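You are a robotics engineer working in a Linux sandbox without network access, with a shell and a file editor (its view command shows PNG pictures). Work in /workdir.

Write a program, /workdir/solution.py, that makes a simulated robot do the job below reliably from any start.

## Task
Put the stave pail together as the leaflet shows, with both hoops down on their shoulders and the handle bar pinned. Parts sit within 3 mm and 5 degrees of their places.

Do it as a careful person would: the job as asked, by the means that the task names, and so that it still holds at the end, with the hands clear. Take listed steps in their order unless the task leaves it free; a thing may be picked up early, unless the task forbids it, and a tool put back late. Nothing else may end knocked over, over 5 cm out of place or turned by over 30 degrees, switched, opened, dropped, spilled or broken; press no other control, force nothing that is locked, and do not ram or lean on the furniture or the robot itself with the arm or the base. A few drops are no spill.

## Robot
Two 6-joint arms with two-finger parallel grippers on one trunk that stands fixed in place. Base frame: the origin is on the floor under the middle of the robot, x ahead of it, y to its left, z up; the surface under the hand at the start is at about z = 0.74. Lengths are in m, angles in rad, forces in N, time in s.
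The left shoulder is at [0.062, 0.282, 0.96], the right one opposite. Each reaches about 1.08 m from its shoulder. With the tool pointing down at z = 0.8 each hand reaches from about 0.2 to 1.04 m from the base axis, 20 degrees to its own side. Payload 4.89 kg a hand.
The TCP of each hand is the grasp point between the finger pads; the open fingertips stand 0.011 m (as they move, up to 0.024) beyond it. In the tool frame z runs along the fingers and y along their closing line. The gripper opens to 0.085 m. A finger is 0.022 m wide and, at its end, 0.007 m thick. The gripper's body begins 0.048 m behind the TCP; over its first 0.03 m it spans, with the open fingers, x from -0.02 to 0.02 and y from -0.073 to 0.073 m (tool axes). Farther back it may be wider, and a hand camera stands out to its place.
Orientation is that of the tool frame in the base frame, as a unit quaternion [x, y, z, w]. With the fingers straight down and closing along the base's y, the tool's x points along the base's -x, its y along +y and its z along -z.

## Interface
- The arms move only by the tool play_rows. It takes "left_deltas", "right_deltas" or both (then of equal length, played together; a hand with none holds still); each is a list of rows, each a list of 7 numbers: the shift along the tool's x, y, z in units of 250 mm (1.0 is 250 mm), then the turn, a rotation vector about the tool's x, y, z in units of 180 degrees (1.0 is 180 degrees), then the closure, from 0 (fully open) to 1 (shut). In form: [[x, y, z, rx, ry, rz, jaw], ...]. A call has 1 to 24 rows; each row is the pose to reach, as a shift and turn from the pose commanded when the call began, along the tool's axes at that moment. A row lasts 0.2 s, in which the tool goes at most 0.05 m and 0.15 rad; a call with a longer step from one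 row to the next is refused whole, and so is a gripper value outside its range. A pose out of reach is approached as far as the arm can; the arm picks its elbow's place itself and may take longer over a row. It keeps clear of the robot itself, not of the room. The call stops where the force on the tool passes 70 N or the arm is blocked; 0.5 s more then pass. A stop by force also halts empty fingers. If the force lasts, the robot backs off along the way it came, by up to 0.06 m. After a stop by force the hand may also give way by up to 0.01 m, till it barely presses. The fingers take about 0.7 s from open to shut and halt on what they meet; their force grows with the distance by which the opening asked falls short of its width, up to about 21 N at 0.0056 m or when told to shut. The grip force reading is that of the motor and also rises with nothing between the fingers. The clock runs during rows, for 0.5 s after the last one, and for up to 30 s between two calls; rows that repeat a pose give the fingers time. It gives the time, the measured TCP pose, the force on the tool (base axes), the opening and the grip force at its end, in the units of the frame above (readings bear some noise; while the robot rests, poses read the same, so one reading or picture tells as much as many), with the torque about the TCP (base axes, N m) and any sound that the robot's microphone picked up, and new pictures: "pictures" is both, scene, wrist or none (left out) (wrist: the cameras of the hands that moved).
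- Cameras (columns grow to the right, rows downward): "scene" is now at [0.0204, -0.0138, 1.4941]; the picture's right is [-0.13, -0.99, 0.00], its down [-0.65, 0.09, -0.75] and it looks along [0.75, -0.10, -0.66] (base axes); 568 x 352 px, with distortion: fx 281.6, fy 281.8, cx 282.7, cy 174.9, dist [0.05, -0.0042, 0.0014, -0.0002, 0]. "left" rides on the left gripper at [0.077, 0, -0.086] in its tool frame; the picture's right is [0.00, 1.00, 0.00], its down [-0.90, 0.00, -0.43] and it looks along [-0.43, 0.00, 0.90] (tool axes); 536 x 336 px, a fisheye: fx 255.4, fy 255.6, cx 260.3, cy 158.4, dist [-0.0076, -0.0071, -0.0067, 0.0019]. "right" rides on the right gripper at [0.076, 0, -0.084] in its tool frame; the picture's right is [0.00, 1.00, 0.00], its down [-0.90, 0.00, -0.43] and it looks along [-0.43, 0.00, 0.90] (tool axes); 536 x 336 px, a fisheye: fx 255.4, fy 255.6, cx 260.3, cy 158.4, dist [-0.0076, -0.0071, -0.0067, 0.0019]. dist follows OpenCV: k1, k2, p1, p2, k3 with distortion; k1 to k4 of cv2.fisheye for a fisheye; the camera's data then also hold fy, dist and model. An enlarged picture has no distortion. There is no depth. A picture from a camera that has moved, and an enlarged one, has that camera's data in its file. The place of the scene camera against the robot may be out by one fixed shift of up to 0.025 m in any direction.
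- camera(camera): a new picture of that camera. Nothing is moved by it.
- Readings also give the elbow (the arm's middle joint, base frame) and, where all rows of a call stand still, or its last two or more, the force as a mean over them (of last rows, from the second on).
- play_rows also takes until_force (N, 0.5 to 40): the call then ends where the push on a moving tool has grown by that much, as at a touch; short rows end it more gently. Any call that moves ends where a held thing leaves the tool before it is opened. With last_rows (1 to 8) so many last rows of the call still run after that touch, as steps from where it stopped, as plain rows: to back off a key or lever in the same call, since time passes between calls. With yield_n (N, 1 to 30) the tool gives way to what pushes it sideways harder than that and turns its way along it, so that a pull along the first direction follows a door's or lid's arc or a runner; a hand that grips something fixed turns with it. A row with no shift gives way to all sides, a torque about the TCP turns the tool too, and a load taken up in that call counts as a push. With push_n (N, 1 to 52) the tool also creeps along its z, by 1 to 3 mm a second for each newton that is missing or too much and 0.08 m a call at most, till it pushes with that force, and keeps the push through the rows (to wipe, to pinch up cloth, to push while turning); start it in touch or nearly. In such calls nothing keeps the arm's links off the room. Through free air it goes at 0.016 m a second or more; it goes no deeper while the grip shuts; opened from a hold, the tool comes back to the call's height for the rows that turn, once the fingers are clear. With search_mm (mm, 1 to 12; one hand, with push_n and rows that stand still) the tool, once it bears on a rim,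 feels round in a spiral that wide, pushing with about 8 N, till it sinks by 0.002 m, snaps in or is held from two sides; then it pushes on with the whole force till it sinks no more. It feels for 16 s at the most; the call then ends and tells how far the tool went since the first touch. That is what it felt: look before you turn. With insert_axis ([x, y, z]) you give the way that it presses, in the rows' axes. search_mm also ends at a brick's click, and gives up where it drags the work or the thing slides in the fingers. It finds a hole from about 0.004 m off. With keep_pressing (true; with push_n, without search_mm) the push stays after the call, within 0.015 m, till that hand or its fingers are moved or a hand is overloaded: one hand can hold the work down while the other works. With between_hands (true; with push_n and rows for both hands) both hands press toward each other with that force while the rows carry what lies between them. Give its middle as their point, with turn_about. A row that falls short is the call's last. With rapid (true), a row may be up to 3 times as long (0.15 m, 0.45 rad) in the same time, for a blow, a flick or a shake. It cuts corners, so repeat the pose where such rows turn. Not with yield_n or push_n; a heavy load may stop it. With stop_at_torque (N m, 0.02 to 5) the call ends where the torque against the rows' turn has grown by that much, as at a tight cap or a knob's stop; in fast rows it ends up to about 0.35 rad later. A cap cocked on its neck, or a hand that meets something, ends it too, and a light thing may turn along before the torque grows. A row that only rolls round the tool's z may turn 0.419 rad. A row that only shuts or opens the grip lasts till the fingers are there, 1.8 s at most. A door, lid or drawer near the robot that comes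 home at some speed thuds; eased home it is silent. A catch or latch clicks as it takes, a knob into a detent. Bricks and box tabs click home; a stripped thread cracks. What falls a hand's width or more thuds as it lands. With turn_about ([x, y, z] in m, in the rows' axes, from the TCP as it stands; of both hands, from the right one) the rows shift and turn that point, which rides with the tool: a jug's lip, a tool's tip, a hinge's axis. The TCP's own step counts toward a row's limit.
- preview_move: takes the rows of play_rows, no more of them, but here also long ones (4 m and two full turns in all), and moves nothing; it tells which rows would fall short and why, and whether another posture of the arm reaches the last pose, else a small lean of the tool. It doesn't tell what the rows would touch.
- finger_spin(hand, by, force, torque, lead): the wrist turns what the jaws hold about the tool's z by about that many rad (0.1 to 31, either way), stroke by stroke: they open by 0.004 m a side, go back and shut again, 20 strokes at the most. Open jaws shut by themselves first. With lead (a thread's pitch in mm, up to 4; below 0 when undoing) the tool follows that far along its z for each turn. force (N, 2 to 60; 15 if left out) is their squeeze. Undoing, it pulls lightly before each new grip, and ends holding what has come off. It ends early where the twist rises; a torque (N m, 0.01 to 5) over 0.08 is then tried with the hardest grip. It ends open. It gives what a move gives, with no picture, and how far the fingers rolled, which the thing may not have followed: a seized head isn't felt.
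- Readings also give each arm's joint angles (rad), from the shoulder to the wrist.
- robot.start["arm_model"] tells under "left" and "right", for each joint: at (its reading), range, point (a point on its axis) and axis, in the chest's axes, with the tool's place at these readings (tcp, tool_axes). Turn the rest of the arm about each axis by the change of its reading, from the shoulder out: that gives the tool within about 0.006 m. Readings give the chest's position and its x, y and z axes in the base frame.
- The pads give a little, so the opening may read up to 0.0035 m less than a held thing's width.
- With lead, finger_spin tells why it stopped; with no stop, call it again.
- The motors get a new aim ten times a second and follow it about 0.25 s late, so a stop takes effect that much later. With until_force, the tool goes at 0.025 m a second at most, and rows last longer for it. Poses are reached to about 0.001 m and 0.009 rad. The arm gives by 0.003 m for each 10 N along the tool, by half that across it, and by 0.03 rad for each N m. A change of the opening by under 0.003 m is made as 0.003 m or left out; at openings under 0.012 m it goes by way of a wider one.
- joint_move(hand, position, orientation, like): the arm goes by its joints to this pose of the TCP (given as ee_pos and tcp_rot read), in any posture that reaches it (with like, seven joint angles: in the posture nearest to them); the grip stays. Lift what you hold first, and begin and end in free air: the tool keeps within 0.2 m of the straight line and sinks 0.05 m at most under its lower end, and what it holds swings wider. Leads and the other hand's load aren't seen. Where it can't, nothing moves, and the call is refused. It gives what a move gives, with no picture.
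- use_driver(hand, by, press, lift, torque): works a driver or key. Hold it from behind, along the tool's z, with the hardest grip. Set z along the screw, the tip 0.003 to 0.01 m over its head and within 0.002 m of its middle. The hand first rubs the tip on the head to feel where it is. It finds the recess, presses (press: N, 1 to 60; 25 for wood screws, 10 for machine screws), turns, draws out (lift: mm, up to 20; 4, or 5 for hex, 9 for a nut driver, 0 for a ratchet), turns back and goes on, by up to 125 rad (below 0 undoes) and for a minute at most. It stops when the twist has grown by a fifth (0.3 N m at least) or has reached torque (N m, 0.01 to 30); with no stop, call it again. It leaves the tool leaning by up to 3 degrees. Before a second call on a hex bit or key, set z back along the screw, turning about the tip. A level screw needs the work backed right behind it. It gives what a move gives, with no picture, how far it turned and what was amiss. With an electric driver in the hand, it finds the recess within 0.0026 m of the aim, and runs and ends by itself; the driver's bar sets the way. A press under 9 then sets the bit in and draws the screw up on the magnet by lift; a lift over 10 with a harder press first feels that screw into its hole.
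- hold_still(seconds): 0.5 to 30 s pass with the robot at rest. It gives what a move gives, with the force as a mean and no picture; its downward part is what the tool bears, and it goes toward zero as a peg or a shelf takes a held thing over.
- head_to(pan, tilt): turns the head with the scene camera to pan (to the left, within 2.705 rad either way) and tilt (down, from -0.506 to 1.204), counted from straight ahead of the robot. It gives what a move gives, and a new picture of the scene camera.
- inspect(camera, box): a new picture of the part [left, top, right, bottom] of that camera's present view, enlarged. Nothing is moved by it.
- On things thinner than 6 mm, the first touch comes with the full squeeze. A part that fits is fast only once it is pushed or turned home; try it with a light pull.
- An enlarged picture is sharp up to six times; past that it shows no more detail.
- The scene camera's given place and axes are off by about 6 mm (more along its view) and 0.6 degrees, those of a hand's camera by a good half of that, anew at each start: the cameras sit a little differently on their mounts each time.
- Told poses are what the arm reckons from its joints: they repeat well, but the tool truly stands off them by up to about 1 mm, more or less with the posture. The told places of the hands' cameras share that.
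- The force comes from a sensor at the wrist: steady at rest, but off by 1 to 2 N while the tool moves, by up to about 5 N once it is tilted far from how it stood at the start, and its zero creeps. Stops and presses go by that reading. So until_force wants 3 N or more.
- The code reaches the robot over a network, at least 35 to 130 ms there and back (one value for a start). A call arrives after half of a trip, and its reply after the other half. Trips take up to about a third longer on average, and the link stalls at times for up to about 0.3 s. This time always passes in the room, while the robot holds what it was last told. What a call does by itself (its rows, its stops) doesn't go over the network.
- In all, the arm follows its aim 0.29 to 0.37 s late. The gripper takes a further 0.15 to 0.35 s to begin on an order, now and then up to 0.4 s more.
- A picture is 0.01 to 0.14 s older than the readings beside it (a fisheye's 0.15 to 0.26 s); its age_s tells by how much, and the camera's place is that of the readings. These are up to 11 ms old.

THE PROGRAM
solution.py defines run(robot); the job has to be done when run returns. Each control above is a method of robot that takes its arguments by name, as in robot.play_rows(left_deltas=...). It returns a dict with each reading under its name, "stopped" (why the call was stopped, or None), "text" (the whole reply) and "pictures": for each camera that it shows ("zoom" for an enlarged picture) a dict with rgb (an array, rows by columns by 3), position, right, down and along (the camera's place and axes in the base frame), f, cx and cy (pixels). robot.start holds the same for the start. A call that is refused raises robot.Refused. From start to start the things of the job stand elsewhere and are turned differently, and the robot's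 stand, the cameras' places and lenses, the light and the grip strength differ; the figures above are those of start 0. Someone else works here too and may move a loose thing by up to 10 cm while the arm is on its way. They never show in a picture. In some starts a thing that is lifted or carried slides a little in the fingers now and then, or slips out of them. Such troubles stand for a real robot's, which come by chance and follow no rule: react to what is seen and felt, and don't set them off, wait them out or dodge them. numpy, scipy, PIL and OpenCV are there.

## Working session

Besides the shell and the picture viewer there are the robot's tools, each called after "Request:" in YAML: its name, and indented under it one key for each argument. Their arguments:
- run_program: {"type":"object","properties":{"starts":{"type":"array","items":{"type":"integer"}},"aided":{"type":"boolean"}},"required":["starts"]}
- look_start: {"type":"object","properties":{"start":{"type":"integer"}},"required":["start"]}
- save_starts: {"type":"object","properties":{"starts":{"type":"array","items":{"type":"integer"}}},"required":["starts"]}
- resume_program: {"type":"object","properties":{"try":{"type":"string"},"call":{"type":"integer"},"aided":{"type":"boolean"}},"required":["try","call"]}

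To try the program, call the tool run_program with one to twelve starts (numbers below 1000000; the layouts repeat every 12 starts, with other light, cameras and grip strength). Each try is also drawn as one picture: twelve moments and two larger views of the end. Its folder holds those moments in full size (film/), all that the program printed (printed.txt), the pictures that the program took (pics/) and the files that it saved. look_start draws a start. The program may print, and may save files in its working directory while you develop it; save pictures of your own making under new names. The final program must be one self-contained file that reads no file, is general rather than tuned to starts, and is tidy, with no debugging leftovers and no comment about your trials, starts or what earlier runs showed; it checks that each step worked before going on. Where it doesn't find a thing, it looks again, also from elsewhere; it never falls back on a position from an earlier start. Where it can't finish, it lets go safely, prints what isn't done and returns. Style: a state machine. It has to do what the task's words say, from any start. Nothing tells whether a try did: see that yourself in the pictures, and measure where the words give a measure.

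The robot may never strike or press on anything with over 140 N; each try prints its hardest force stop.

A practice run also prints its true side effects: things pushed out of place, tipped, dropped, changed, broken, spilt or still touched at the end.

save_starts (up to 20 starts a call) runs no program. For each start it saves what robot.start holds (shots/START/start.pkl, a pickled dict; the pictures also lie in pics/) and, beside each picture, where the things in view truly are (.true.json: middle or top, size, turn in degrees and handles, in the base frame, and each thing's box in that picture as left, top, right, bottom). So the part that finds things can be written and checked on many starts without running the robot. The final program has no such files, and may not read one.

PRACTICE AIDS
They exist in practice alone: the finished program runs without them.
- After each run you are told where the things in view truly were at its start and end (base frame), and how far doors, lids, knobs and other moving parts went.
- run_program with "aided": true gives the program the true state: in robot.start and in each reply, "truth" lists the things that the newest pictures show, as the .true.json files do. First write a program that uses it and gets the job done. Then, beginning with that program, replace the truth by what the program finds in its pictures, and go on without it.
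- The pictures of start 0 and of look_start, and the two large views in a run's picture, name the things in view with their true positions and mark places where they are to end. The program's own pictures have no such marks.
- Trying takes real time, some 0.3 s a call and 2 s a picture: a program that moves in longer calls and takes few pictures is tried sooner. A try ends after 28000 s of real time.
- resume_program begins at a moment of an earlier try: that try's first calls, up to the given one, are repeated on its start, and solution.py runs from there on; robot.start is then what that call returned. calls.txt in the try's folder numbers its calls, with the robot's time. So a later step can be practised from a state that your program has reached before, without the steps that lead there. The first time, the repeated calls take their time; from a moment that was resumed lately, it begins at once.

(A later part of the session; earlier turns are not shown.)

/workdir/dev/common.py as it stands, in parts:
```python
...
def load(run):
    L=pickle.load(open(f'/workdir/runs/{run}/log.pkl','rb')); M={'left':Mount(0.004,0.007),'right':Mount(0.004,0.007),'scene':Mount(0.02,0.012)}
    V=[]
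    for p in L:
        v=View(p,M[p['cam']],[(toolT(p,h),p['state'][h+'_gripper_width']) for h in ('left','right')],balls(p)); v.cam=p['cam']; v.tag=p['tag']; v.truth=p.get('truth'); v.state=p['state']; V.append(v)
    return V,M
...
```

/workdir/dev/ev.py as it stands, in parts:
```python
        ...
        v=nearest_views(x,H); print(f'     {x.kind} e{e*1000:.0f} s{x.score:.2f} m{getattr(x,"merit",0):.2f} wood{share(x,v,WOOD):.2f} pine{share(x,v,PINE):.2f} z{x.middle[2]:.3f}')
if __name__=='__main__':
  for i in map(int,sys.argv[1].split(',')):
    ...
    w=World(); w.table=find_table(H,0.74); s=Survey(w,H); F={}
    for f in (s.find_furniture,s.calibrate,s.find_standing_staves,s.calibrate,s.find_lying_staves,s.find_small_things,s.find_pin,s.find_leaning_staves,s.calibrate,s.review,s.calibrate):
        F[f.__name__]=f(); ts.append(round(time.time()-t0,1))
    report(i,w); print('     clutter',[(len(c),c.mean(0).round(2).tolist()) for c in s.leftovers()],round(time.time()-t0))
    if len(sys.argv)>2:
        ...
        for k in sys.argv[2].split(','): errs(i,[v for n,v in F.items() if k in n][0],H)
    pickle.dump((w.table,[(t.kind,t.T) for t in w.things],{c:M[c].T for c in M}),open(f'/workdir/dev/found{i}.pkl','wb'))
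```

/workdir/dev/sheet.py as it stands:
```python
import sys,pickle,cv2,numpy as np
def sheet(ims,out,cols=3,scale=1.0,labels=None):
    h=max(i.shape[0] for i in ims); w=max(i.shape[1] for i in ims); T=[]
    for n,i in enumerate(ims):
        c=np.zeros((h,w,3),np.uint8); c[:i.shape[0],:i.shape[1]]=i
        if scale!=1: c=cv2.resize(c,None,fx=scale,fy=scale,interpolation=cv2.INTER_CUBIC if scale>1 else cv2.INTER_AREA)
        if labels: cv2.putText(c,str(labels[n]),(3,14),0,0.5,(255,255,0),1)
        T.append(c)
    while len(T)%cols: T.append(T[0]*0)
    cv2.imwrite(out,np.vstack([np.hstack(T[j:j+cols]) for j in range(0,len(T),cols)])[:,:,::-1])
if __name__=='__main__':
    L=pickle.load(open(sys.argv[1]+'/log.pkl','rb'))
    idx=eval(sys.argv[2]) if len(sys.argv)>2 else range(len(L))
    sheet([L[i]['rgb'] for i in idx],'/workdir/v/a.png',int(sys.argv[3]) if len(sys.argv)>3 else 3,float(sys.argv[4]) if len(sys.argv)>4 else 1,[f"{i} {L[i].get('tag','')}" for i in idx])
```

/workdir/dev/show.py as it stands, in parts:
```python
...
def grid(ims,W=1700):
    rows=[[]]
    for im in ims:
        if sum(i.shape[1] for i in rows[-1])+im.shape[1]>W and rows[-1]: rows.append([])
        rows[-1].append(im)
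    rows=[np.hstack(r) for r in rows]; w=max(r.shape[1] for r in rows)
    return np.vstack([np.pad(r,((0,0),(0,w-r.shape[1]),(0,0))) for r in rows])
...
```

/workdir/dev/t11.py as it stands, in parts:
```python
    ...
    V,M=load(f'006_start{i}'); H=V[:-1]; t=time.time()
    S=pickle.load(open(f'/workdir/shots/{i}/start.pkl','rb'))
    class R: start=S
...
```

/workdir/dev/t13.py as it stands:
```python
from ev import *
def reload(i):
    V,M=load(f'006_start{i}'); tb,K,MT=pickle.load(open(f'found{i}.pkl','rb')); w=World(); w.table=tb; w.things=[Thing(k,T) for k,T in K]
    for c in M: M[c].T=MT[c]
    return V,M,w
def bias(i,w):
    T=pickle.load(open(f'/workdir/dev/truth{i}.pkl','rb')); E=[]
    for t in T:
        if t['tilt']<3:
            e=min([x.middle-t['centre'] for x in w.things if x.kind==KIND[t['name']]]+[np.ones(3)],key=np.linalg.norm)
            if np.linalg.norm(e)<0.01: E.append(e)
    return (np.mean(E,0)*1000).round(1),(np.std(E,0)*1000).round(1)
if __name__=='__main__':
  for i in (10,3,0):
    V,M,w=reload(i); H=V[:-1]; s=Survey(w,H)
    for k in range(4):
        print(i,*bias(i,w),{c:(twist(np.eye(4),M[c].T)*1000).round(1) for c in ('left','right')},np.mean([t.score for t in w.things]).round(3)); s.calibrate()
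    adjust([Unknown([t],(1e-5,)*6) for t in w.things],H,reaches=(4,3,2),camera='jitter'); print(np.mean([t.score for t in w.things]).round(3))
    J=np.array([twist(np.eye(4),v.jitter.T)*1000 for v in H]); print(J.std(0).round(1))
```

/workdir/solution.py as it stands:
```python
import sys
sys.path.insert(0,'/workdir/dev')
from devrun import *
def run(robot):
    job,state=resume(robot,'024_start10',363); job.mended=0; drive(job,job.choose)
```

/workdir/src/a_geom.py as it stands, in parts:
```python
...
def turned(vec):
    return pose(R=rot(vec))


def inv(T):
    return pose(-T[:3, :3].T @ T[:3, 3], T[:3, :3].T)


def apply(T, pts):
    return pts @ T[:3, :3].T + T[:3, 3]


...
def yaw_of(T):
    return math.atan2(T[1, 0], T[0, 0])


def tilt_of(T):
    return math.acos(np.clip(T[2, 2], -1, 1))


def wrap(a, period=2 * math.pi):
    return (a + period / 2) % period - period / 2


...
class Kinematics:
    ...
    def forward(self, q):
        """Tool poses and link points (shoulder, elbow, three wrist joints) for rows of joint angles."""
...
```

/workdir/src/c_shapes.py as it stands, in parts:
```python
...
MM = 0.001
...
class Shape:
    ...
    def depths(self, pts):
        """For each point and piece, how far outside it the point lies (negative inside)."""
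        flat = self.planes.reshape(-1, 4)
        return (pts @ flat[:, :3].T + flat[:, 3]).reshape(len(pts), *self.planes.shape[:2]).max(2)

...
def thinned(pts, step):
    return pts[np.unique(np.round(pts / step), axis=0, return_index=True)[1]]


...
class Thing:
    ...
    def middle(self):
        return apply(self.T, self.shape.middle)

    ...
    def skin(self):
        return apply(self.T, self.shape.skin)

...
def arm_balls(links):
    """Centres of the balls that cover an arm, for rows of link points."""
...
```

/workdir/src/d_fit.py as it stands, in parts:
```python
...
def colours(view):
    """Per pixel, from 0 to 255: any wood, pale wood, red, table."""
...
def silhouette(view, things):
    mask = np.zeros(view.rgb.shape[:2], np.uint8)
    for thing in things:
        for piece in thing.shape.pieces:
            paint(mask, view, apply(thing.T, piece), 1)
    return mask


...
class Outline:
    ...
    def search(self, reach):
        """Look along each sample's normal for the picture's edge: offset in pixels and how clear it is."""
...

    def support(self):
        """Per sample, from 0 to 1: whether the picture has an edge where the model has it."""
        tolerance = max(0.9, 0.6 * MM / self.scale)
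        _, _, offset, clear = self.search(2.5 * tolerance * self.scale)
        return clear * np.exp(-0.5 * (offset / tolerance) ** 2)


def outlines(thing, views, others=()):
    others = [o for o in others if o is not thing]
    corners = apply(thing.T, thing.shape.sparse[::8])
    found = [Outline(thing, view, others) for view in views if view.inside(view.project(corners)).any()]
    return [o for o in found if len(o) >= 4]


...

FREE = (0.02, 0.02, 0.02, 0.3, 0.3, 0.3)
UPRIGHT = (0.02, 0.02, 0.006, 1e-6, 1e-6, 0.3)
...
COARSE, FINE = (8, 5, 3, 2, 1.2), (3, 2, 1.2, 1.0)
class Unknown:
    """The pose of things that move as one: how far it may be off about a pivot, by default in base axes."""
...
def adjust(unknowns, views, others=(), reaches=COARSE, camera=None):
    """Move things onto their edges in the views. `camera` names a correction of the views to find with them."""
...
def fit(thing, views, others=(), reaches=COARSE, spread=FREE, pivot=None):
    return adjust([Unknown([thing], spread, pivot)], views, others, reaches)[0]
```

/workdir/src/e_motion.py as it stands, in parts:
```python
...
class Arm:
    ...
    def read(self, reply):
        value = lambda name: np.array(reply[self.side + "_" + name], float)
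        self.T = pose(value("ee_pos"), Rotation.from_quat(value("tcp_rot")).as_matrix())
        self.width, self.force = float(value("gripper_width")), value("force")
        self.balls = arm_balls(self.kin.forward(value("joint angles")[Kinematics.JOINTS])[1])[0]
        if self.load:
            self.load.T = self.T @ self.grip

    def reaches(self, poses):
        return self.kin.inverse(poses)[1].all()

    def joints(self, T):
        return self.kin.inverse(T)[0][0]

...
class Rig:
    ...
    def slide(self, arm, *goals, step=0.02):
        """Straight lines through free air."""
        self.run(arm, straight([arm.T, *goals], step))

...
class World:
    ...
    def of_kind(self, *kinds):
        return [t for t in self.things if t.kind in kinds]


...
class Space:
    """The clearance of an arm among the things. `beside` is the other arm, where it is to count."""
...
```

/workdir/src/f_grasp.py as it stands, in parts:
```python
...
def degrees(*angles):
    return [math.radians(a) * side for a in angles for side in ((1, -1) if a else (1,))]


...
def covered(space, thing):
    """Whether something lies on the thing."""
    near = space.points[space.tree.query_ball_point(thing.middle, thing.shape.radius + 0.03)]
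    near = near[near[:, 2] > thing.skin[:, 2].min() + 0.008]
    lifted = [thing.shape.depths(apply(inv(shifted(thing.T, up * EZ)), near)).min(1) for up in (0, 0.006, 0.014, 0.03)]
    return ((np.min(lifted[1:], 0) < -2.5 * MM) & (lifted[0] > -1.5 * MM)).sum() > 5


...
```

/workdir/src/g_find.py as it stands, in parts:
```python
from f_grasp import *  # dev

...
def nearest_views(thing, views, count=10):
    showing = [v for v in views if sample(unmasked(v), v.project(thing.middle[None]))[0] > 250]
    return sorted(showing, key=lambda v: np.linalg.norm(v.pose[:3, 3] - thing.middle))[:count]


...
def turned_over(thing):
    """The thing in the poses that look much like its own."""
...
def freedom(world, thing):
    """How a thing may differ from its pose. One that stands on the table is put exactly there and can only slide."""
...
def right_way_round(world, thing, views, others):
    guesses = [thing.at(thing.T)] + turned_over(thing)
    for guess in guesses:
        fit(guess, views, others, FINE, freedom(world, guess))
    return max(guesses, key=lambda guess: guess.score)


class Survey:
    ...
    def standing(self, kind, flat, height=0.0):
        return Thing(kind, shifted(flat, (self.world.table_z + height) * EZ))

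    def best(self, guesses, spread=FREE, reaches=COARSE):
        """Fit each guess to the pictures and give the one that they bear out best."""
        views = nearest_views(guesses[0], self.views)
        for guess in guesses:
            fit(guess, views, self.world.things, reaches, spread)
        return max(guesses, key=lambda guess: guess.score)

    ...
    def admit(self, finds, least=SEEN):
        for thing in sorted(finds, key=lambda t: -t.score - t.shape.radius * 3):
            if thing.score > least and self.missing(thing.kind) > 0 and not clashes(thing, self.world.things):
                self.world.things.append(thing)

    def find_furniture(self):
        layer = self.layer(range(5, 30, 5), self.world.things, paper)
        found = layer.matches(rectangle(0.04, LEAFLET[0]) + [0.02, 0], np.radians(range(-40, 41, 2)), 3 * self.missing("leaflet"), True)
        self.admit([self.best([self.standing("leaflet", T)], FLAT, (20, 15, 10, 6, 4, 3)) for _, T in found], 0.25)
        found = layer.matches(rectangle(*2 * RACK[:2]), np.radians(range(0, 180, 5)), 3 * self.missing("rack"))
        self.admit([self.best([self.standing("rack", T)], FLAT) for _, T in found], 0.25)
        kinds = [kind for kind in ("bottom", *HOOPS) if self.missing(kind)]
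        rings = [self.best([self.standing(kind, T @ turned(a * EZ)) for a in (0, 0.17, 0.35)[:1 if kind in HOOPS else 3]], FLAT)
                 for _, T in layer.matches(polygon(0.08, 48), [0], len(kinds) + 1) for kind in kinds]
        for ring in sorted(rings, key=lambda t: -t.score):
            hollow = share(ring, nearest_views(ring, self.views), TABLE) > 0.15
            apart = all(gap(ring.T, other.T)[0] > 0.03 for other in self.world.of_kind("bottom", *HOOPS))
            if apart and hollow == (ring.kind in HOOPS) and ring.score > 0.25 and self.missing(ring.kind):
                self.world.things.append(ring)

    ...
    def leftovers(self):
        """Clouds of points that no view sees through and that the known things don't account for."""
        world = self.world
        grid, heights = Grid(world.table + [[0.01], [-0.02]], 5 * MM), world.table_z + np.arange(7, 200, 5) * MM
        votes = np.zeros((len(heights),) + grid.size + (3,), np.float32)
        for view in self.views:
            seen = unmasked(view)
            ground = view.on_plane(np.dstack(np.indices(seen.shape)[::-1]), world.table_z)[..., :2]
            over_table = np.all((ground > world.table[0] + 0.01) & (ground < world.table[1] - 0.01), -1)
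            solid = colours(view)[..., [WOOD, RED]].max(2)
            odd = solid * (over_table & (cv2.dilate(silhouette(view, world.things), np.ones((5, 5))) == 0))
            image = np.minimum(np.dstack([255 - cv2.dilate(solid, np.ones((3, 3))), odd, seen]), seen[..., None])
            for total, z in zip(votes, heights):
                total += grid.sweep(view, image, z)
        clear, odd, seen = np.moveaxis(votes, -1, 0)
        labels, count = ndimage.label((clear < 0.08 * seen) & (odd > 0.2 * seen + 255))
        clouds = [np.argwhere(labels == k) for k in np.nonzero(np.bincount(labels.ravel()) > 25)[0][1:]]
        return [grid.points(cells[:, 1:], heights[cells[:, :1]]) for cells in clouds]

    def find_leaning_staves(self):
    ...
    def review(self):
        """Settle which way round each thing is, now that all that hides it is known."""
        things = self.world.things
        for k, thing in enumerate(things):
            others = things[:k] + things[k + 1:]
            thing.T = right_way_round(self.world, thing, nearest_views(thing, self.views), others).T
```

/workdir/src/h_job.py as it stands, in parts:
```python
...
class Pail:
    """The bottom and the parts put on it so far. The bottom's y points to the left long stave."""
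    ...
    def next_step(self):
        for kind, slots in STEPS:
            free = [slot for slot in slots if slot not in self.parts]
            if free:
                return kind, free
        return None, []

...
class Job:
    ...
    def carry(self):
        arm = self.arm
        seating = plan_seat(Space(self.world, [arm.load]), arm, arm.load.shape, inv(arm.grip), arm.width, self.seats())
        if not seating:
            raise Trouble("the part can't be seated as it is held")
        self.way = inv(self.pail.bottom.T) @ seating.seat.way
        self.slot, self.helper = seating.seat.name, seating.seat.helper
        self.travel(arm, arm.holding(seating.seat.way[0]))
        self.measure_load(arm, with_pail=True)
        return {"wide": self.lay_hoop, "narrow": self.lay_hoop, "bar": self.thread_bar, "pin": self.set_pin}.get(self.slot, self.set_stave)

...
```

View /workdir/v/a.png

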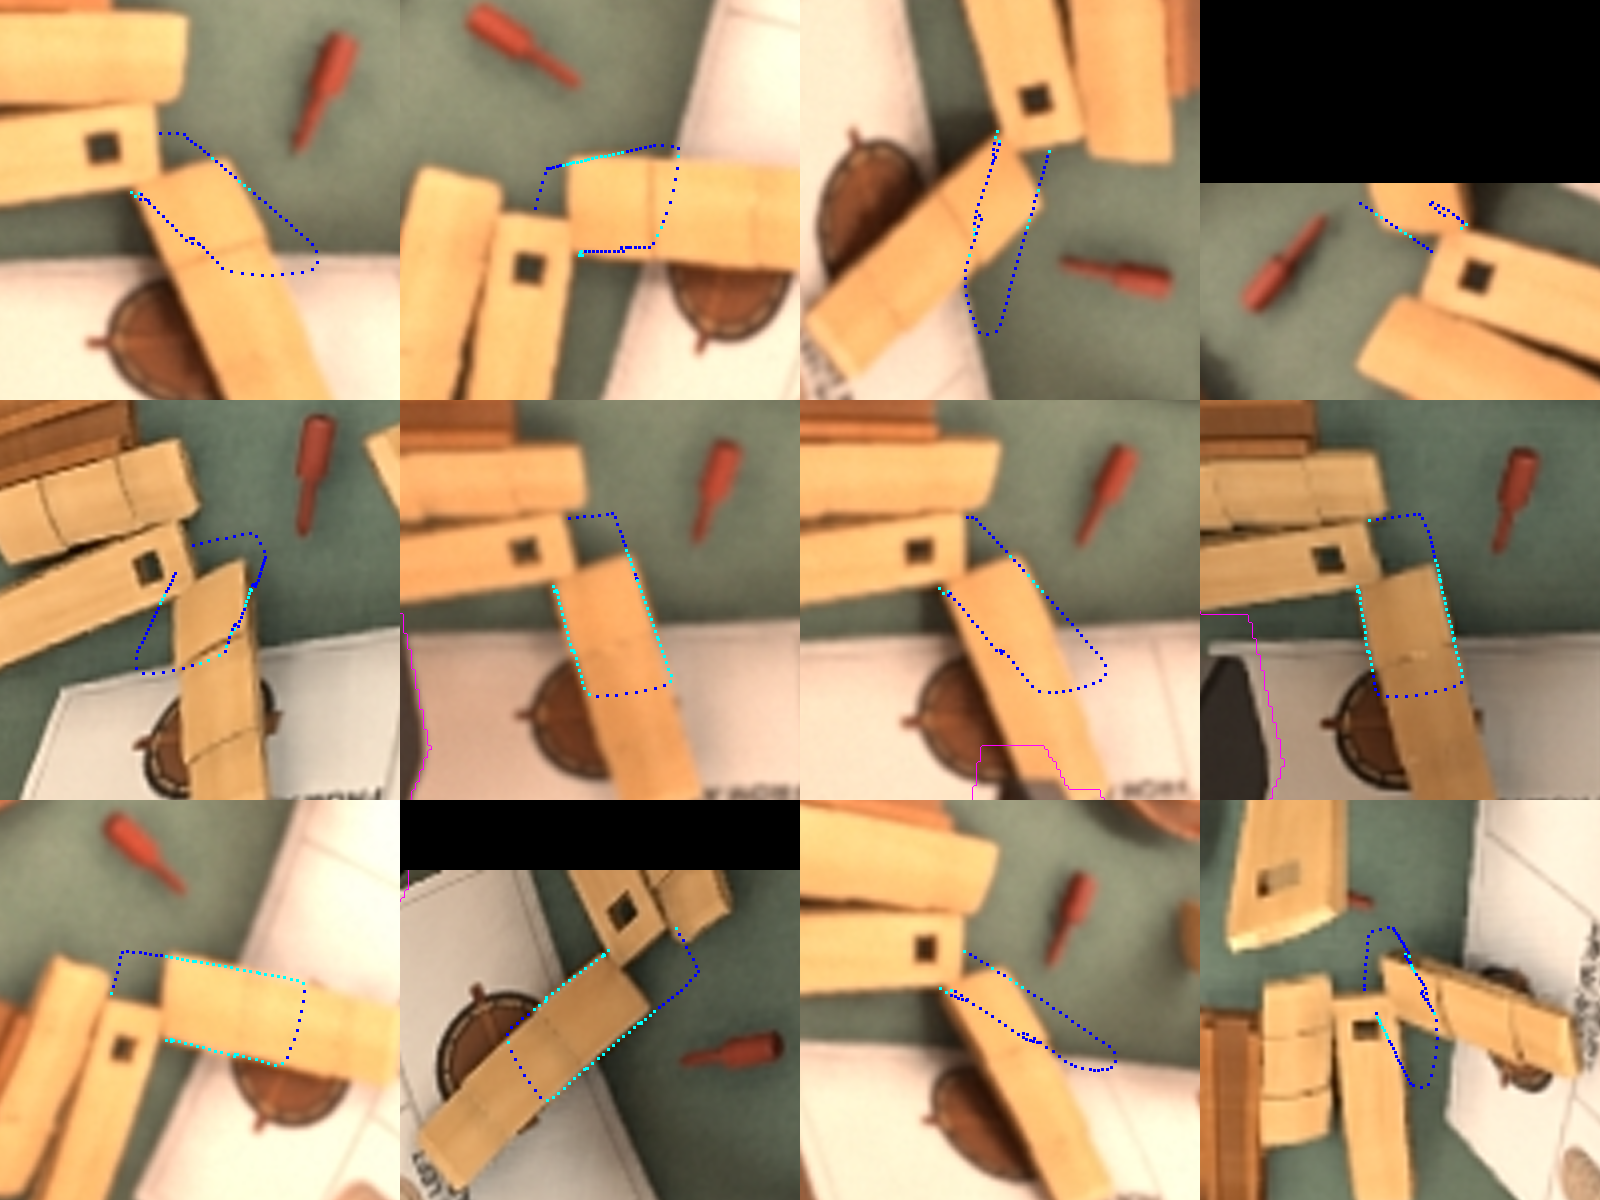

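```bash
cd /workdir; python - <<'E'
p='src/g_find.py'; s=open(p).read()
s=s.replace('''            odd = solid * (over_table & (cv2.dilate(silhouette(view, world.things), np.ones((5, 5))) == 0))
''','''            odd = np.where(silhouette(view, leaflets), colours(view)[..., PINE], solid * over_table)
            odd *= 1 - cv2.dilate(silhouette(view, [t for t in world.things if t not in leaflets]), np.ones((5, 5)))
''')
s=s.replace('''        world = self.world
        grid, heights''','''        world, leaflets = self.world, self.world.of_kind("leaflet")
        grid, heights''')
s=s.replace('''        labels, count = ndimage.label((clear < 0.08 * seen) & (odd > 0.2 * seen + 255))
        clouds = [np.argwhere(labels == k) for k in np.nonzero(np.bincount(labels.ravel()) > 25)[0][1:]]
        return [grid.points(cells[:, 1:], heights[cells[:, :1]]) for cells in clouds]
''','''        solid = (clear < 0.08 * seen) & (odd > 0.2 * seen + 255)
        cells = np.argwhere(solid)
        points = grid.points(cells[:, 1:], heights[cells[:, :1]])
        for leaflet in leaflets:
            solid[tuple(cells.T)] = leaflet.shape.depths(apply(inv(leaflet.T), points))[:, 0] > 6 * MM
        labels = ndimage.label(solid)[0][tuple(cells.T)]
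        return [points[labels == k] for k, size in enumerate(np.bincount(labels)) if k and size > 50]
''')
s=s.replace('''        self.admit([self.best([self.standing("rack", T)], FLAT) for _, T in found], 0.25)
        kinds''','''        self.admit([self.best([self.standing("rack", T)], FLAT) for _, T in found], 0.25)

    def find_rings(self):
        layer = self.layer(range(5, 30, 5), self.world.of_kind("bottom", *HOOPS, *STAVE_LENGTH), paper)
        kinds''')
open(p,'w').write(s)
p='dev/ev.py'; s=open(p).read()
s=s.replace("s.find_standing_staves,s.calibrate,","s.find_standing_staves,s.calibrate,s.find_rings,")
open(p,'w').write(s)
E
dev/evall | sed 's/ lying(dy-\?[01],[^)]*)//g' | cut -c1-330
```

```text
0 21 bottom e1.4 s0.72 dy-0.2; short e4.5 s0.74 lying(dy-179,dt2,up-0.87); long e0.5 s0.75; short e1.5 s0.68 lying(dy170,dt5,up-0.68); short e2.5 s0.70; short e1.9 s0.65; wide e2.9 s0.68; bar e2.2 s0.82
     clutter [(6039, [1.0, -0.49, 0.79]), (104, [0.89, 0.11, 0.8]), (246, [0.98, -0.23, 0.9])] 40
1 21 bottom e1.2 s0.77 dy0.0; long e1.6 s0.73 lying(dy179,dt5,up-0.96)
     clutter [(3767, [1.15, -0.49, 0.79]), (223, [1.04, 0.18, 0.8])] 32
2 21 bottom e0.9 s0.74 dy-0.2; long e1.0 s0.81
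     clutter [(6334, [1.05, -0.44, 0.79]), (138, [0.94, 0.21, 0.79]), (117, [1.01, 0.34, 0.92])] 34
3 21 bottom e0.8 s0.76 dy-0.4; long e0.7 s0.86; short e1.7 s0.88; long e2.3 s0.74 lying(dy180,dt2,up-0.99)
     clutter [(5973, [1.09, -0.44, 0.79]), (103, [1.01, 0.22, 0.8]), (60, [1.09, 0.34, 0.91])] 30
4 21 bottom e1.0 s0.74 dy1.0; long e4.9 s0.73 lying(dy-180,dt2,up-0.85); long e1.2 s0.74; short e2.6 s0.61; narrow e2.1 s0.65; bar e2.3 s0.74
     clutter [(4131, [1.09, -0.54, 0.79]), (113, [1.08, -0.52, 0.75]), (173, [0.98, 0.08, 0.8])] 27
5 21 bottom e1.0 s0.77 dy0.2; long e0.8 s0.85; long e1.2 s0.81
     clutter [(5796, [1.0, -0.49, 0.78]), (149, [0.9, 0.14, 0.79]), (252, [0.97, -0.21, 0.91])] 27
6 21 bottom e1.0 s0.78 dy-0.2; long e0.7 s0.84; short e4.8 s0.79 lying(dy-178,dt1,up-0.52); short e1.9 s0.71 lying(dy179,dt4,up-0.72); long e1.1 s0.79; short e3.8 s0.81
     clutter [(5912, [1.05, -0.49, 0.79]), (173, [0.95, 0.11, 0.8]), (79, [1.01, -0.23, 0.9])] 36
7 21 bottom e1.0 s0.77 dy0.2; short e2.8 s0.73 YAW-1 TILT179; long e2.0 s0.88; short e1.9 s0.59; long e1.7 s0.70; narrow e1.8 s0.73
     clutter [(6337, [1.1, -0.49, 0.79]), (169, [0.98, -0.06, 0.8]), (212, [1.0, 0.14, 0.79]), (55, [1.01, -0.22, 0.87]), (57, [1.02, -0.2, 0.87]), (250, [0.99, -0.25, 0.89]), (89, [1.04, -0.19, 0.91]), (58, [0.98, -0.23, 0.92])] 33
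8 21 bottom e1.8 s0.75 dy0.7; short e2.7 s0.77 lying(dy179,dt8,up-0.99); short e1.8 s0.69; long e1.8 s0.82; short e2.2 s0.76; short e2.2 s0.76; short e2.1 s0.74; long e1.8 s0.75; short e2.7 s0.80; bar e2.0 s0.75
     clutter [(6231, [1.05, -0.44, 0.79]), (149, [0.95, 0.17, 0.8])] 34
9 21 bottom e1.0 s0.78 dy-0.1; long e1.4 s0.84; short e1.9 s0.79; long e1.3 s0.81; narrow e2.1 s0.72
     clutter [(5936, [1.09, -0.44, 0.79]), (185, [0.98, 0.17, 0.8])] 28
10 21 bottom e1.3 s0.78 dy0.2; long e1.1 s0.86; short e2.2 s0.91
     clutter [(5860, [1.05, -0.49, 0.79]), (103, [0.96, 0.11, 0.8]), (76, [1.0, -0.24, 0.91])] 27
11 21 bottom e0.5 s0.78 dy0.1; long e1.3 s0.86; long e1.1 s0.85
     clutter [(6429, [1.05, -0.44, 0.79]), (136, [0.93, 0.17, 0.8]), (76, [0.96, -0.46, 0.86])] 27
```

```bash
cd /workdir/dev; export OMP_NUM_THREADS=1 OPENBLAS_NUM_THREADS=1; cat > t15.py <<'E'
from t13 import *
rows=[]
for i in map(int,sys.argv[1].split(',')):
    V,M,w=reload(i); H=V[:-1]; T=pickle.load(open(f'truth{i}.pkl','rb'))
    adjust([Unknown([t],(1e-5,)*6) for t in w.things],H,reaches=(3,2),camera='jitter')
    for x in w.of_kind('short','long'):
        t=min(T,key=lambda t:np.linalg.norm(x.middle-t['centre'])); others=[o for o in w.things if o is not x]; views=nearest_views(x,H,14); R=[]
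        for g in [x.at(x.T)]+turned_over(x):
            fit(g,views,others,(5,3,2,1.2,1),freedom(w,g)); O=outlines(g,views,others)
            sup=np.concatenate([o.support() for o in O]); rim=np.concatenate([o.rim for o in O])
            rr=np.concatenate([o.search(2.5*0.9*o.scale)[2] for o in O]); cl=np.concatenate([o.search(2.5*0.9*o.scale)[3] for o in O])
            dy=abs(math.degrees(wrap(yaw_of(g.T)-math.radians(t['yaw']+180)))); dt=abs(math.degrees(tilt_of(g.T))-t['tilt']); e=np.linalg.norm(g.middle-t['centre'])*1000
            R.append(dict(dy=dy,dt=dt,e=e,sup=sup,rim=rim,rr=rr,cl=cl,low=g.skin[:,2].min()-0.74,up=g.T[2,1]))
        rows.append((i,x.kind,t['tilt'],R))
pickle.dump(rows,open(f'/tmp/var{sys.argv[1][0]}.pkl','wb'))
E
python t15.py 0,1,2,3,4,5 & python t15.py 6,7,8,9,10,11; wait
cat > t16.py <<'E'
import pickle,numpy as np
rows=pickle.load(open('/tmp/var0.pkl','rb'))+pickle.load(open('/tmp/var6.pkl','rb'))
def merits(r):
    s,rim,rr,cl=r['sup'],r['rim'],r['rr'],r['cl']; t=cl*np.exp(-0.5*(rr/0.5)**2); n=rim.sum()
    return dict(mean=s.mean(),rim=s[rim].mean(),rimc=s[rim].mean()+(s[~rim]-0.25).sum()/n,tight=t[rim].mean(),tightc=t[rim].mean()+(t[~rim]-0.15).sum()/n,tightc2=t[rim].mean()+(t[~rim]-0.25).sum()/n)
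res={}
for i,k,tilt,R in rows:
    true=min(range(4),key=lambda j:R[j]['dy']/10+R[j]['dt']+R[j]['e'])
    M=[merits(r) for r in R]
    for name in M[0]: res.setdefault((tilt>3,name),[]).append(M[true][name]-max(M[j][name] for j in range(4) if j!=true))
    if tilt>3 and R[true]['up']>0: print(i,k,[f"{'*' if j==true else ''}up{r['up']:.1f} low{r['low']*1000:.0f} {M[j]['tight']:.2f} cr{r['sup'][~r['rim']].mean() if (~r['rim']).any() else 0:.2f}" for j,r in enumerate(R)])
for k,v in res.items(): print(k,(np.array(v)<0).sum(),len(v),np.sort(v)[:8].round(3))
E
python t16.py
```

```text
0 short ['up-0.9 low-5 0.69 cr0.39', 'up0.9 low-7 0.48 cr0.07', 'up-0.9 low-8 0.57 cr0.07', '*up0.9 low-1 0.65 cr0.23']
0 short ['up-0.7 low4 0.58 cr0.52', 'up0.7 low3 0.40 cr0.03', 'up-0.7 low6 0.50 cr0.00', '*up0.7 low-0 0.72 cr0.30']
1 long ['up-1.0 low-1 0.65 cr0.84', 'up1.0 low-8 0.52 cr0.06', 'up-1.0 low-6 0.54 cr0.06', '*up1.0 low0 0.73 cr0.65']
3 long ['up-1.0 low28 0.61 cr0.68', 'up1.0 low22 0.50 cr0.03', 'up-1.0 low23 0.51 cr0.00', '*up1.0 low28 0.76 cr0.48']
4 long ['up-0.9 low-3 0.67 cr0.71', 'up0.9 low-7 0.51 cr0.10', 'up-0.9 low-8 0.56 cr0.06', '*up0.9 low-1 0.70 cr0.61']
5 long ['*up1.0 low-0 0.75 cr0.80', 'up-1.0 low-5 0.58 cr0.06', 'up1.0 low-6 0.51 cr0.07', 'up-1.0 low-2 0.67 cr0.83']
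6 long ['*up0.7 low-1 0.88 cr0.41', 'up-0.9 low2 0.50 cr0.06', 'up0.8 low2 0.51 cr0.08', 'up-0.7 low-4 0.68 cr0.60']
6 short ['up-0.5 low-5 0.69 cr0.26', 'up0.5 low-8 0.43 cr0.15', 'up-0.5 low-6 0.49 cr0.31', '*up0.5 low-0 0.83 cr0.23']
6 short ['up-0.7 low-3 0.62 cr0.25', 'up0.9 low-6 0.51 cr0.07', 'up-0.8 low-9 0.55 cr0.23', '*up0.7 low1 0.63 cr0.45']
7 long ['*up0.8 low0 0.66 cr0.63', 'up-0.7 low-7 0.52 cr0.07', 'up0.9 low1 0.40 cr0.16', 'up-0.8 low-4 0.55 cr0.63']
8 short ['up-1.0 low-1 0.68 cr0.74', 'up1.0 low-8 0.51 cr0.05', 'up-1.0 low-6 0.55 cr0.47', '*up1.0 low0 0.71 cr0.21']
(False, 'mean') 1 118 [-0.112  0.002  0.039  0.058  0.06   0.087  0.094  0.096]
(False, 'rim') 0 118 [0.077 0.119 0.148 0.153 0.195 0.198 0.199 0.199]
(False, 'rimc') 0 118 [0.022 0.125 0.135 0.204 0.208 0.216 0.219 0.22 ]
(False, 'tight') 0 118 [0.134 0.18  0.2   0.204 0.205 0.216 0.226 0.228]
(False, 'tightc') 0 118 [0.092 0.202 0.21  0.23  0.231 0.236 0.238 0.238]
(False, 'tightc2') 0 118 [0.06  0.172 0.207 0.215 0.216 0.217 0.219 0.227]
(True, 'mean') 9 26 [-0.155 -0.112 -0.073 -0.048 -0.027 -0.027 -0.019 -0.015]
(True, 'rim') 4 26 [-0.067 -0.037 -0.036 -0.029  0.005  0.018  0.02   0.022]
(True, 'rimc') 4 26 [-0.071 -0.047 -0.021 -0.002  0.033  0.044  0.063  0.064]
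(True, 'tight') 1 26 [-0.037  0.007  0.026  0.028  0.028  0.031  0.063  0.085]
(True, 'tightc') 1 26 [-0.034  0.021  0.034  0.034  0.065  0.098  0.113  0.133]
(True, 'tightc2') 1 26 [-0.054  0.007  0.018  0.027  0.065  0.088  0.125  0.125]
```

```bash
cd /workdir; python - <<'E'
p='src/d_fit.py'; s=open(p).read()
s=s.replace("    def support(self):","    def support(self, slack=1.0):").replace("np.exp(-0.5 * (offset / tolerance) ** 2)","np.exp(-0.5 * (offset / tolerance / slack) ** 2)")
s=s.replace('''FREE = (''','''def likeness(thing, views, others):
    """A stricter score, for telling similar poses apart; faint inner edges add to it."""
    seen = outlines(thing, views, others)
    return sum((o.support(0.55) - 0.15 * ~o.rim).sum() for o in seen) / (sum(o.rim.sum() for o in seen) + 10)


FREE = (''',1)
open(p,'w').write(s)
p='src/g_find.py'; s=open(p).read()
s=s.replace('''        fit(guess, views, others, FINE, freedom(world, guess))
    return max(guesses, key=lambda guess: guess.score)
''','''        fit(guess, views, others, COARSE[1:], freedom(world, guess))
    sunk = lambda guess: max(0.0, world.table_z - 1.5 * MM - guess.skin[:, 2].min())
    return max(guesses, key=lambda guess: likeness(guess, views, others) - 15 * sunk(guess))
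''')
s=s.replace('''        things = self.world.things
        for k, thing''','''        things = self.world.things
        adjust([Unknown([thing], freedom(self.world, thing)) for thing in things], self.views, (), FINE, "jitter")
        for k, thing''').replace("nearest_views(thing, self.views), others).T","nearest_views(thing, self.views, 14), others).T")
s+='''
    def note_clutter(self):
        points = np.vstack(self.leftovers() + [np.zeros((0, 3))])
        for leaflet in self.world.of_kind("leaflet"):
            points = points[leaflet.shape.depths(apply(inv(leaflet.T), points))[:, 0] > 0.035]
        self.world.clutter = thinned(points, 8 * MM)
'''
open(p,'w').write(s)
p='dev/ev.py'; s=open(p).read()
s=s.replace("s.review,s.calibrate)","s.review,s.note_clutter)")
s=s.replace("print('     clutter',[(len(c),c.mean(0).round(2).tolist()) for c in s.leftovers()],round(time.time()-t0))","print('     clutter',len(w.clutter),w.clutter.min(0).round(2),w.clutter.max(0).round(2),round(time.time()-t0))")
s=s.replace("for c in M}),open","for c in M},w.clutter),open")
open(p,'w').write(s)
p='dev/t13.py'; s=open(p).read()
s=s.replace("tb,K,MT=","tb,K,MT,C=").replace("w.table=tb;","w.table=tb; w.clutter=C;")
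open(p,'w').write(s)
E
dev/evall | sed 's/ lying(dy-\?[01],[^)]*)//g; s/[a-z]* e[012]\.[0-9] s0\.[6-9][0-9];\?\( \|$\)//g' | cut -c1-230; grep -n "tilt" dev/explore_lib.py runs/006_start0/solution.py | head
```

```text
0 21 dy-0.1; 
     clutter 1805 [ 0.94 -0.55  0.75] [ 1.08 -0.23  0.93] 33
1 21 dy0.0; 
     clutter 1238 [ 1.06 -0.55  0.75] [1.23 0.33 0.93] 26
2 21 dy-0.3; 
     clutter 1844 [ 0.97 -0.49  0.75] [ 1.12 -0.38  0.88] 26
3 21 dy-0.1; 
     clutter 1743 [ 1.   -0.5   0.75] [ 1.18 -0.38  0.88] 30
4 21 dy0.6; 
     clutter 1398 [ 1.02 -0.6   0.75] [ 1.18 -0.49  0.86] 27
5 21 dy0.0; 
     clutter 1761 [ 0.94 -0.55  0.75] [ 1.08 -0.2   0.94] 28
6 21 dy-0.0; 
     clutter 1757 [ 0.98 -0.55  0.75] [ 1.12 -0.24  0.91] 31
7 21 dy-0.7; short e1.8 s0.59; 
     clutter 2061 [ 0.97 -0.55  0.75] [ 1.18 -0.2   0.94] 28
8 21 dy0.7; short e3.1 s0.81
     clutter 1850 [ 0.97 -0.5   0.75] [ 1.12 -0.39  0.88] 28
9 21 dy-0.1; 
     clutter 1731 [ 1.   -0.5   0.75] [ 1.18 -0.39  0.88] 28
10 21 dy0.2; 
     clutter 1739 [ 0.98 -0.55  0.75] [ 1.12 -0.24  0.93] 28
11 21 dy0.0; 
     clutter 1911 [ 0.95 -0.5   0.75] [ 1.12 -0.38  0.89] 29
runs/006_start0/solution.py:10:        for (px_,py,pz,yaw,tilt) in VIEWS:
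runs/006_start0/solution.py:11:            x.go(h,pose([px_,s*py,pz],rot(EZ*s*yaw)@rot(-EY*tilt)@DOWN)); x.pic(h,'survey')
```

```bash
cd /workdir; python - <<'E'
p='src/g_find.py'; s=open(p).read()
s=s.replace('''        return [points[labels == k] for k, size in enumerate(np.bincount(labels)) if k and size > 50]
''','''        clouds = [points[labels == k] for k, size in enumerate(np.bincount(labels)) if k and size > 50]
        return [cloud for cloud in clouds if cloud[:, 2].min() < world.table_z + 0.05]
''')
open(p,'w').write(s)
E
sed -i 's/^from f_grasp import \*  # dev/from g_find import *  # dev/; /^SEEN = 0.4/d' src/h_job.py
cat > dev/dry.py <<'E'
"""dry.py layouts: planning only, on the found worlds, with a teleporting robot"""
import sys,traceback; sys.path.insert(0,'/workdir/dev')
from common import *
import h_job; from h_job import *
def no_adjust(unknowns,*a,**k):
    for u in unknowns:
        for t in u.things: t.score=1
h_job.adjust=no_adjust
class DryRig(Rig):
    time=0
    def play(s,arm,poses,**k):
        assert arm.reaches(poses[-1]) or print('      unreachable',poses[-1][:3,3]) is None
        s.time+=0.2*len(poses)+0.7
        arm.T=poses[-1]; arm.balls=arm_balls(arm.kin.forward(arm.joints(arm.T))[1])[0]
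        if arm.opening>0: arm.width=arm.opening
        if arm.load: arm.load.T=arm.T@arm.grip
    def zoom(s,*a,**k): return []
class Dry(Job):
    def grasp(s,arm,thing,grasp,T,*a): s.rig.slide(arm,T); arm.opening=0; arm.width=grasp.width
    def inspect(s): return s.choose
    def measure_pail(s,views): pass
    def measure_load(s,*a,**k): pass
    def confirm(s,*a,**k): return True
def make(i):
    class R: start=pickle.load(open(f'/workdir/shots/{i}/start.pkl','rb'))
    j=Dry(R); j.rig.__class__=DryRig; tb,K,MT,C=pickle.load(open(f'/workdir/dev/found{i}.pkl','rb'))
    w=j.world; w.table=tb; w.clutter=C; w.things=[Thing(k,T) for k,T in K]
    b=w.of_kind('bottom')[0]; b.T=b.T@turned(EZ*(wrap(yaw_of(b.T),FACET)-yaw_of(b.T))); j.pail=Pail(b); return j
if __name__=='__main__':
  for i in map(int,sys.argv[1].split(',')):
    j=make(i); st=j.choose; out=[]; t0=time.time()
    try:
        while st:
            n=st.__name__; t=time.time(); st=st()
            if n=='choose' and st.__name__=='pick': p=j.plan; out.append(f"{p.arm.side[0].upper()}{p.thing.kind[0]}{p.cost:.1f}")
            elif n not in('pick','carry','inspect','choose','finish','set_stave','lay_hoop','thread_bar','set_pin'): out[-1]+='/'+n[:4]
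            if time.time()-t>8: out[-1]+=f'({n} {time.time()-t:.0f}s)'
    except Trouble as e: out.append(f'!! {n}: {e}'); pickle.dump((j.world.things and [(t.kind,t.T) for t in j.world.things],{k:j.world.things.index(v) for k,v in j.pail.parts.items()}),open(f'/tmp/stuck{i}.pkl','wb'))
    print(i,' '.join(out),f'cpu {time.time()-t0:.0f} motion {j.rig.time:.0f}',flush=True)
E
cat > dev/dryall <<'E'
#!/bin/bash
cd /workdir/dev; export OMP_NUM_THREADS=1 OPENBLAS_NUM_THREADS=1
python dry.py 0,1,2,3,4,5 > /tmp/d1.txt 2>&1 &  python dry.py 6,7,8,9,10,11 > /tmp/d2.txt 2>&1; wait; cat /tmp/d1.txt /tmp/d2.txt
E
chmod +x dev/dryall; dev/evall >/dev/null; dev/dryall
```

```text
0 Ll1.0 Rl5.5/hand Rs0.4 Ls0.4 Ls1.1 Ls4.5(choose 10s) Rs1.5 Ls0.4 Ls0.5 Ls1.1 Rs9.0/hand !! choose: no short part can be taken cpu 54 motion 242
1 Ll1.1 Ll5.4/hand Ls0.9 Rs1.2 Ls1.3 Ls6.1(choose 16s) !! choose: no short part can be taken cpu 47 motion 136
2 Ll1.0 Ll7.9/hand Ls0.4 Ls0.4 Rs1.0 Rs4.4(choose 10s) Ls1.5 Ls0.4 Rs0.4 Ls1.1 Ls4.5 Rs2.4 Lw0.8 Rn0.8 Lb1.1 Rp1.3 cpu 68 motion 361
3 Ll6.1/hand Rl6.7/hand Ls0.4 Rs0.5 Ls1.1 Ls4.5 Ls1.5 Rs0.4 Ls0.4 Rs1.6 Ls5.8 Ls5.8/hand Lw0.8 Rn0.8 Lb3.4 !! choose: no pin part can be taken cpu 72 motion 368
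4 Ll5.3/hand !! choose: no long part can be taken cpu 2 motion 34
5 Ll5.5/hand Ll6.4/hand Rs0.4 Ls0.4 Ls1.1 Ls4.5(choose 8s) Ls1.5 Rs0.3 Ls0.4 Rs1.0 Rs4.5 Rs1.5 Lw0.8 Rn0.8 Rb5.0/hand Rp1.4 cpu 67 motion 352
6 Rl5.3/hand !! choose: no long part can be taken cpu 6 motion 31
7 Rl5.9/hand !! choose: no long part can be taken cpu 2 motion 34
8 Rl1.0 Ll5.3/hand Rs0.4 Ls0.4 Ls1.1 Ls4.5(choose 8s) Ls1.5 Rs0.4 Ls0.4 Rs1.1 Rs4.5 Rs5.9/hand Lw0.8 Rn0.8 Lb2.0 Rp1.0 cpu 62 motion 353
9 Rl5.2/hand Ll5.4/hand Ls0.4 Rs0.5 Ls1.1 Ls4.5 Ls1.7 Rs0.4 Ls0.4 Rs1.1 Ls5.3 Rs7.6/hand Lw0.8 Rn0.8 Lb1.1 Rp3.4 cpu 65 motion 391
10 Ll1.2 Rl5.4/hand Rs0.4 Ls0.4 Ls1.1 Ls4.5(choose 9s) Rs1.5 Ls0.4 Rs0.4 Ls1.1 Ls4.5 Ls2.1 Lw0.8 Rn0.8 Lb1.1 Lp2.5 cpu 79 motion 349
11 Rl5.2/hand Ll6.3/hand Ls0.4 Ls0.4 Ls1.1 Ls4.5 Rs1.5 Rs0.4 Ls0.4 Rs1.1 Rs4.5 Ls1.5 Lw0.8 Rn0.8 Rb5.0/hand Lp1.3 cpu 73 motion 382
```

```bash
cd /workdir/dev; cat > top.py <<'E'
from dry import *
def top(w,centre,half=0.2,px=560,extra=()):
    im=np.full((px,px,3),(100,122,106),np.uint8); f=lambda p:np.round((centre[[1,0]]+half-p[...,[1,0]])/(2*half)*px).astype(np.int32)
    pieces=[(apply(t.T,p),t) for t in w.things for p in t.shape.pieces]
    for P,t in sorted(pieces,key=lambda a:a[0][:,2].max() if a[1].kind!='leaflet' else 0):
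        col={'short':(235,200,130),'long':(255,235,160),'pin':(220,40,40),'leaflet':(250,250,250)}.get(t.kind,(170,110,60)); h=cv2.convexHull(f(P)); cv2.fillConvexPoly(im,h,col); cv2.polylines(im,[h],True,(60,40,20))
    for p in f(w.clutter): cv2.circle(im,tuple(map(int,p)),1,(0,0,255))
    for P in extra: cv2.polylines(im,[cv2.convexHull(f(P))],True,(0,0,0))
    for t in w.of_kind('short','long'): cv2.putText(im,f'{(t.skin[:,2].max()-0.74)*1000:.0f}',tuple(map(int,f(t.middle))),0,0.4,(0,0,160),1)
    return im
def stuck(i):
    j=make(i); K,P=pickle.load(open(f'/tmp/stuck{i}.pkl','rb'))
    for t,(k,T) in zip(j.world.things,K): t.T=T
    j.pail.parts={k:j.world.things[n] for k,n in P.items()}; return j
if __name__=='__main__':
    ims=[]
    for i in map(int,sys.argv[1].split(',')):
        j=stuck(i); kind,free=j.pail.next_step(); L=[t for t in j.world.of_kind(kind) if t not in j.pail.members]
        print(i,kind,free,j.pail.bottom.T[:2,3].round(2),[(t.middle.round(3).tolist(),round(t.T[2,1],2),covered(Space(j.world,[t]),t)) for t in L])
        im=top(j.world,(L[0].middle+j.pail.bottom.middle)/2 if i==1 else L[0].middle,0.32 if i==1 else 0.16); cv2.putText(im,str(i),(3,14),0,0.5,(255,255,0),1); ims.append(im)
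    sheet(ims,'/workdir/v/a.png',3)
E
python top.py 0,1,3,4,6,7 | sed 's/np.float64//g'
```

```text
0 short [2] [0.66 0.02] [([0.797, -0.152, 0.753], (0.9), np.False_)]
1 short [7] [0.83 0.04] [([1.042, -0.244, 0.8], (0.0), np.False_), ([0.704, 0.04, 0.8], (0.0), np.False_), ([0.587, 0.105, 0.8], (0.0), np.False_), ([0.886, 0.413, 0.8], (0.0), np.False_), ([0.968, -0.105, 0.8], (0.0), np.False_), ([0.957, 0.424, 0.8], (0.0), np.False_)]
3 pin ['pin'] [0.76 0.07] [([0.84, -0.025, 0.748], (-0.02), np.False_)]
4 long [0] [ 0.75 -0.02] [([0.738, -0.265, 0.755], (0.87), np.False_)]
6 long [6] [0.66 0.04] [([0.797, 0.142, 0.757], (0.73), np.False_)]
7 long [6] [0.81 0.01] [([0.873, 0.269, 0.757], (0.81), np.False_)]
```

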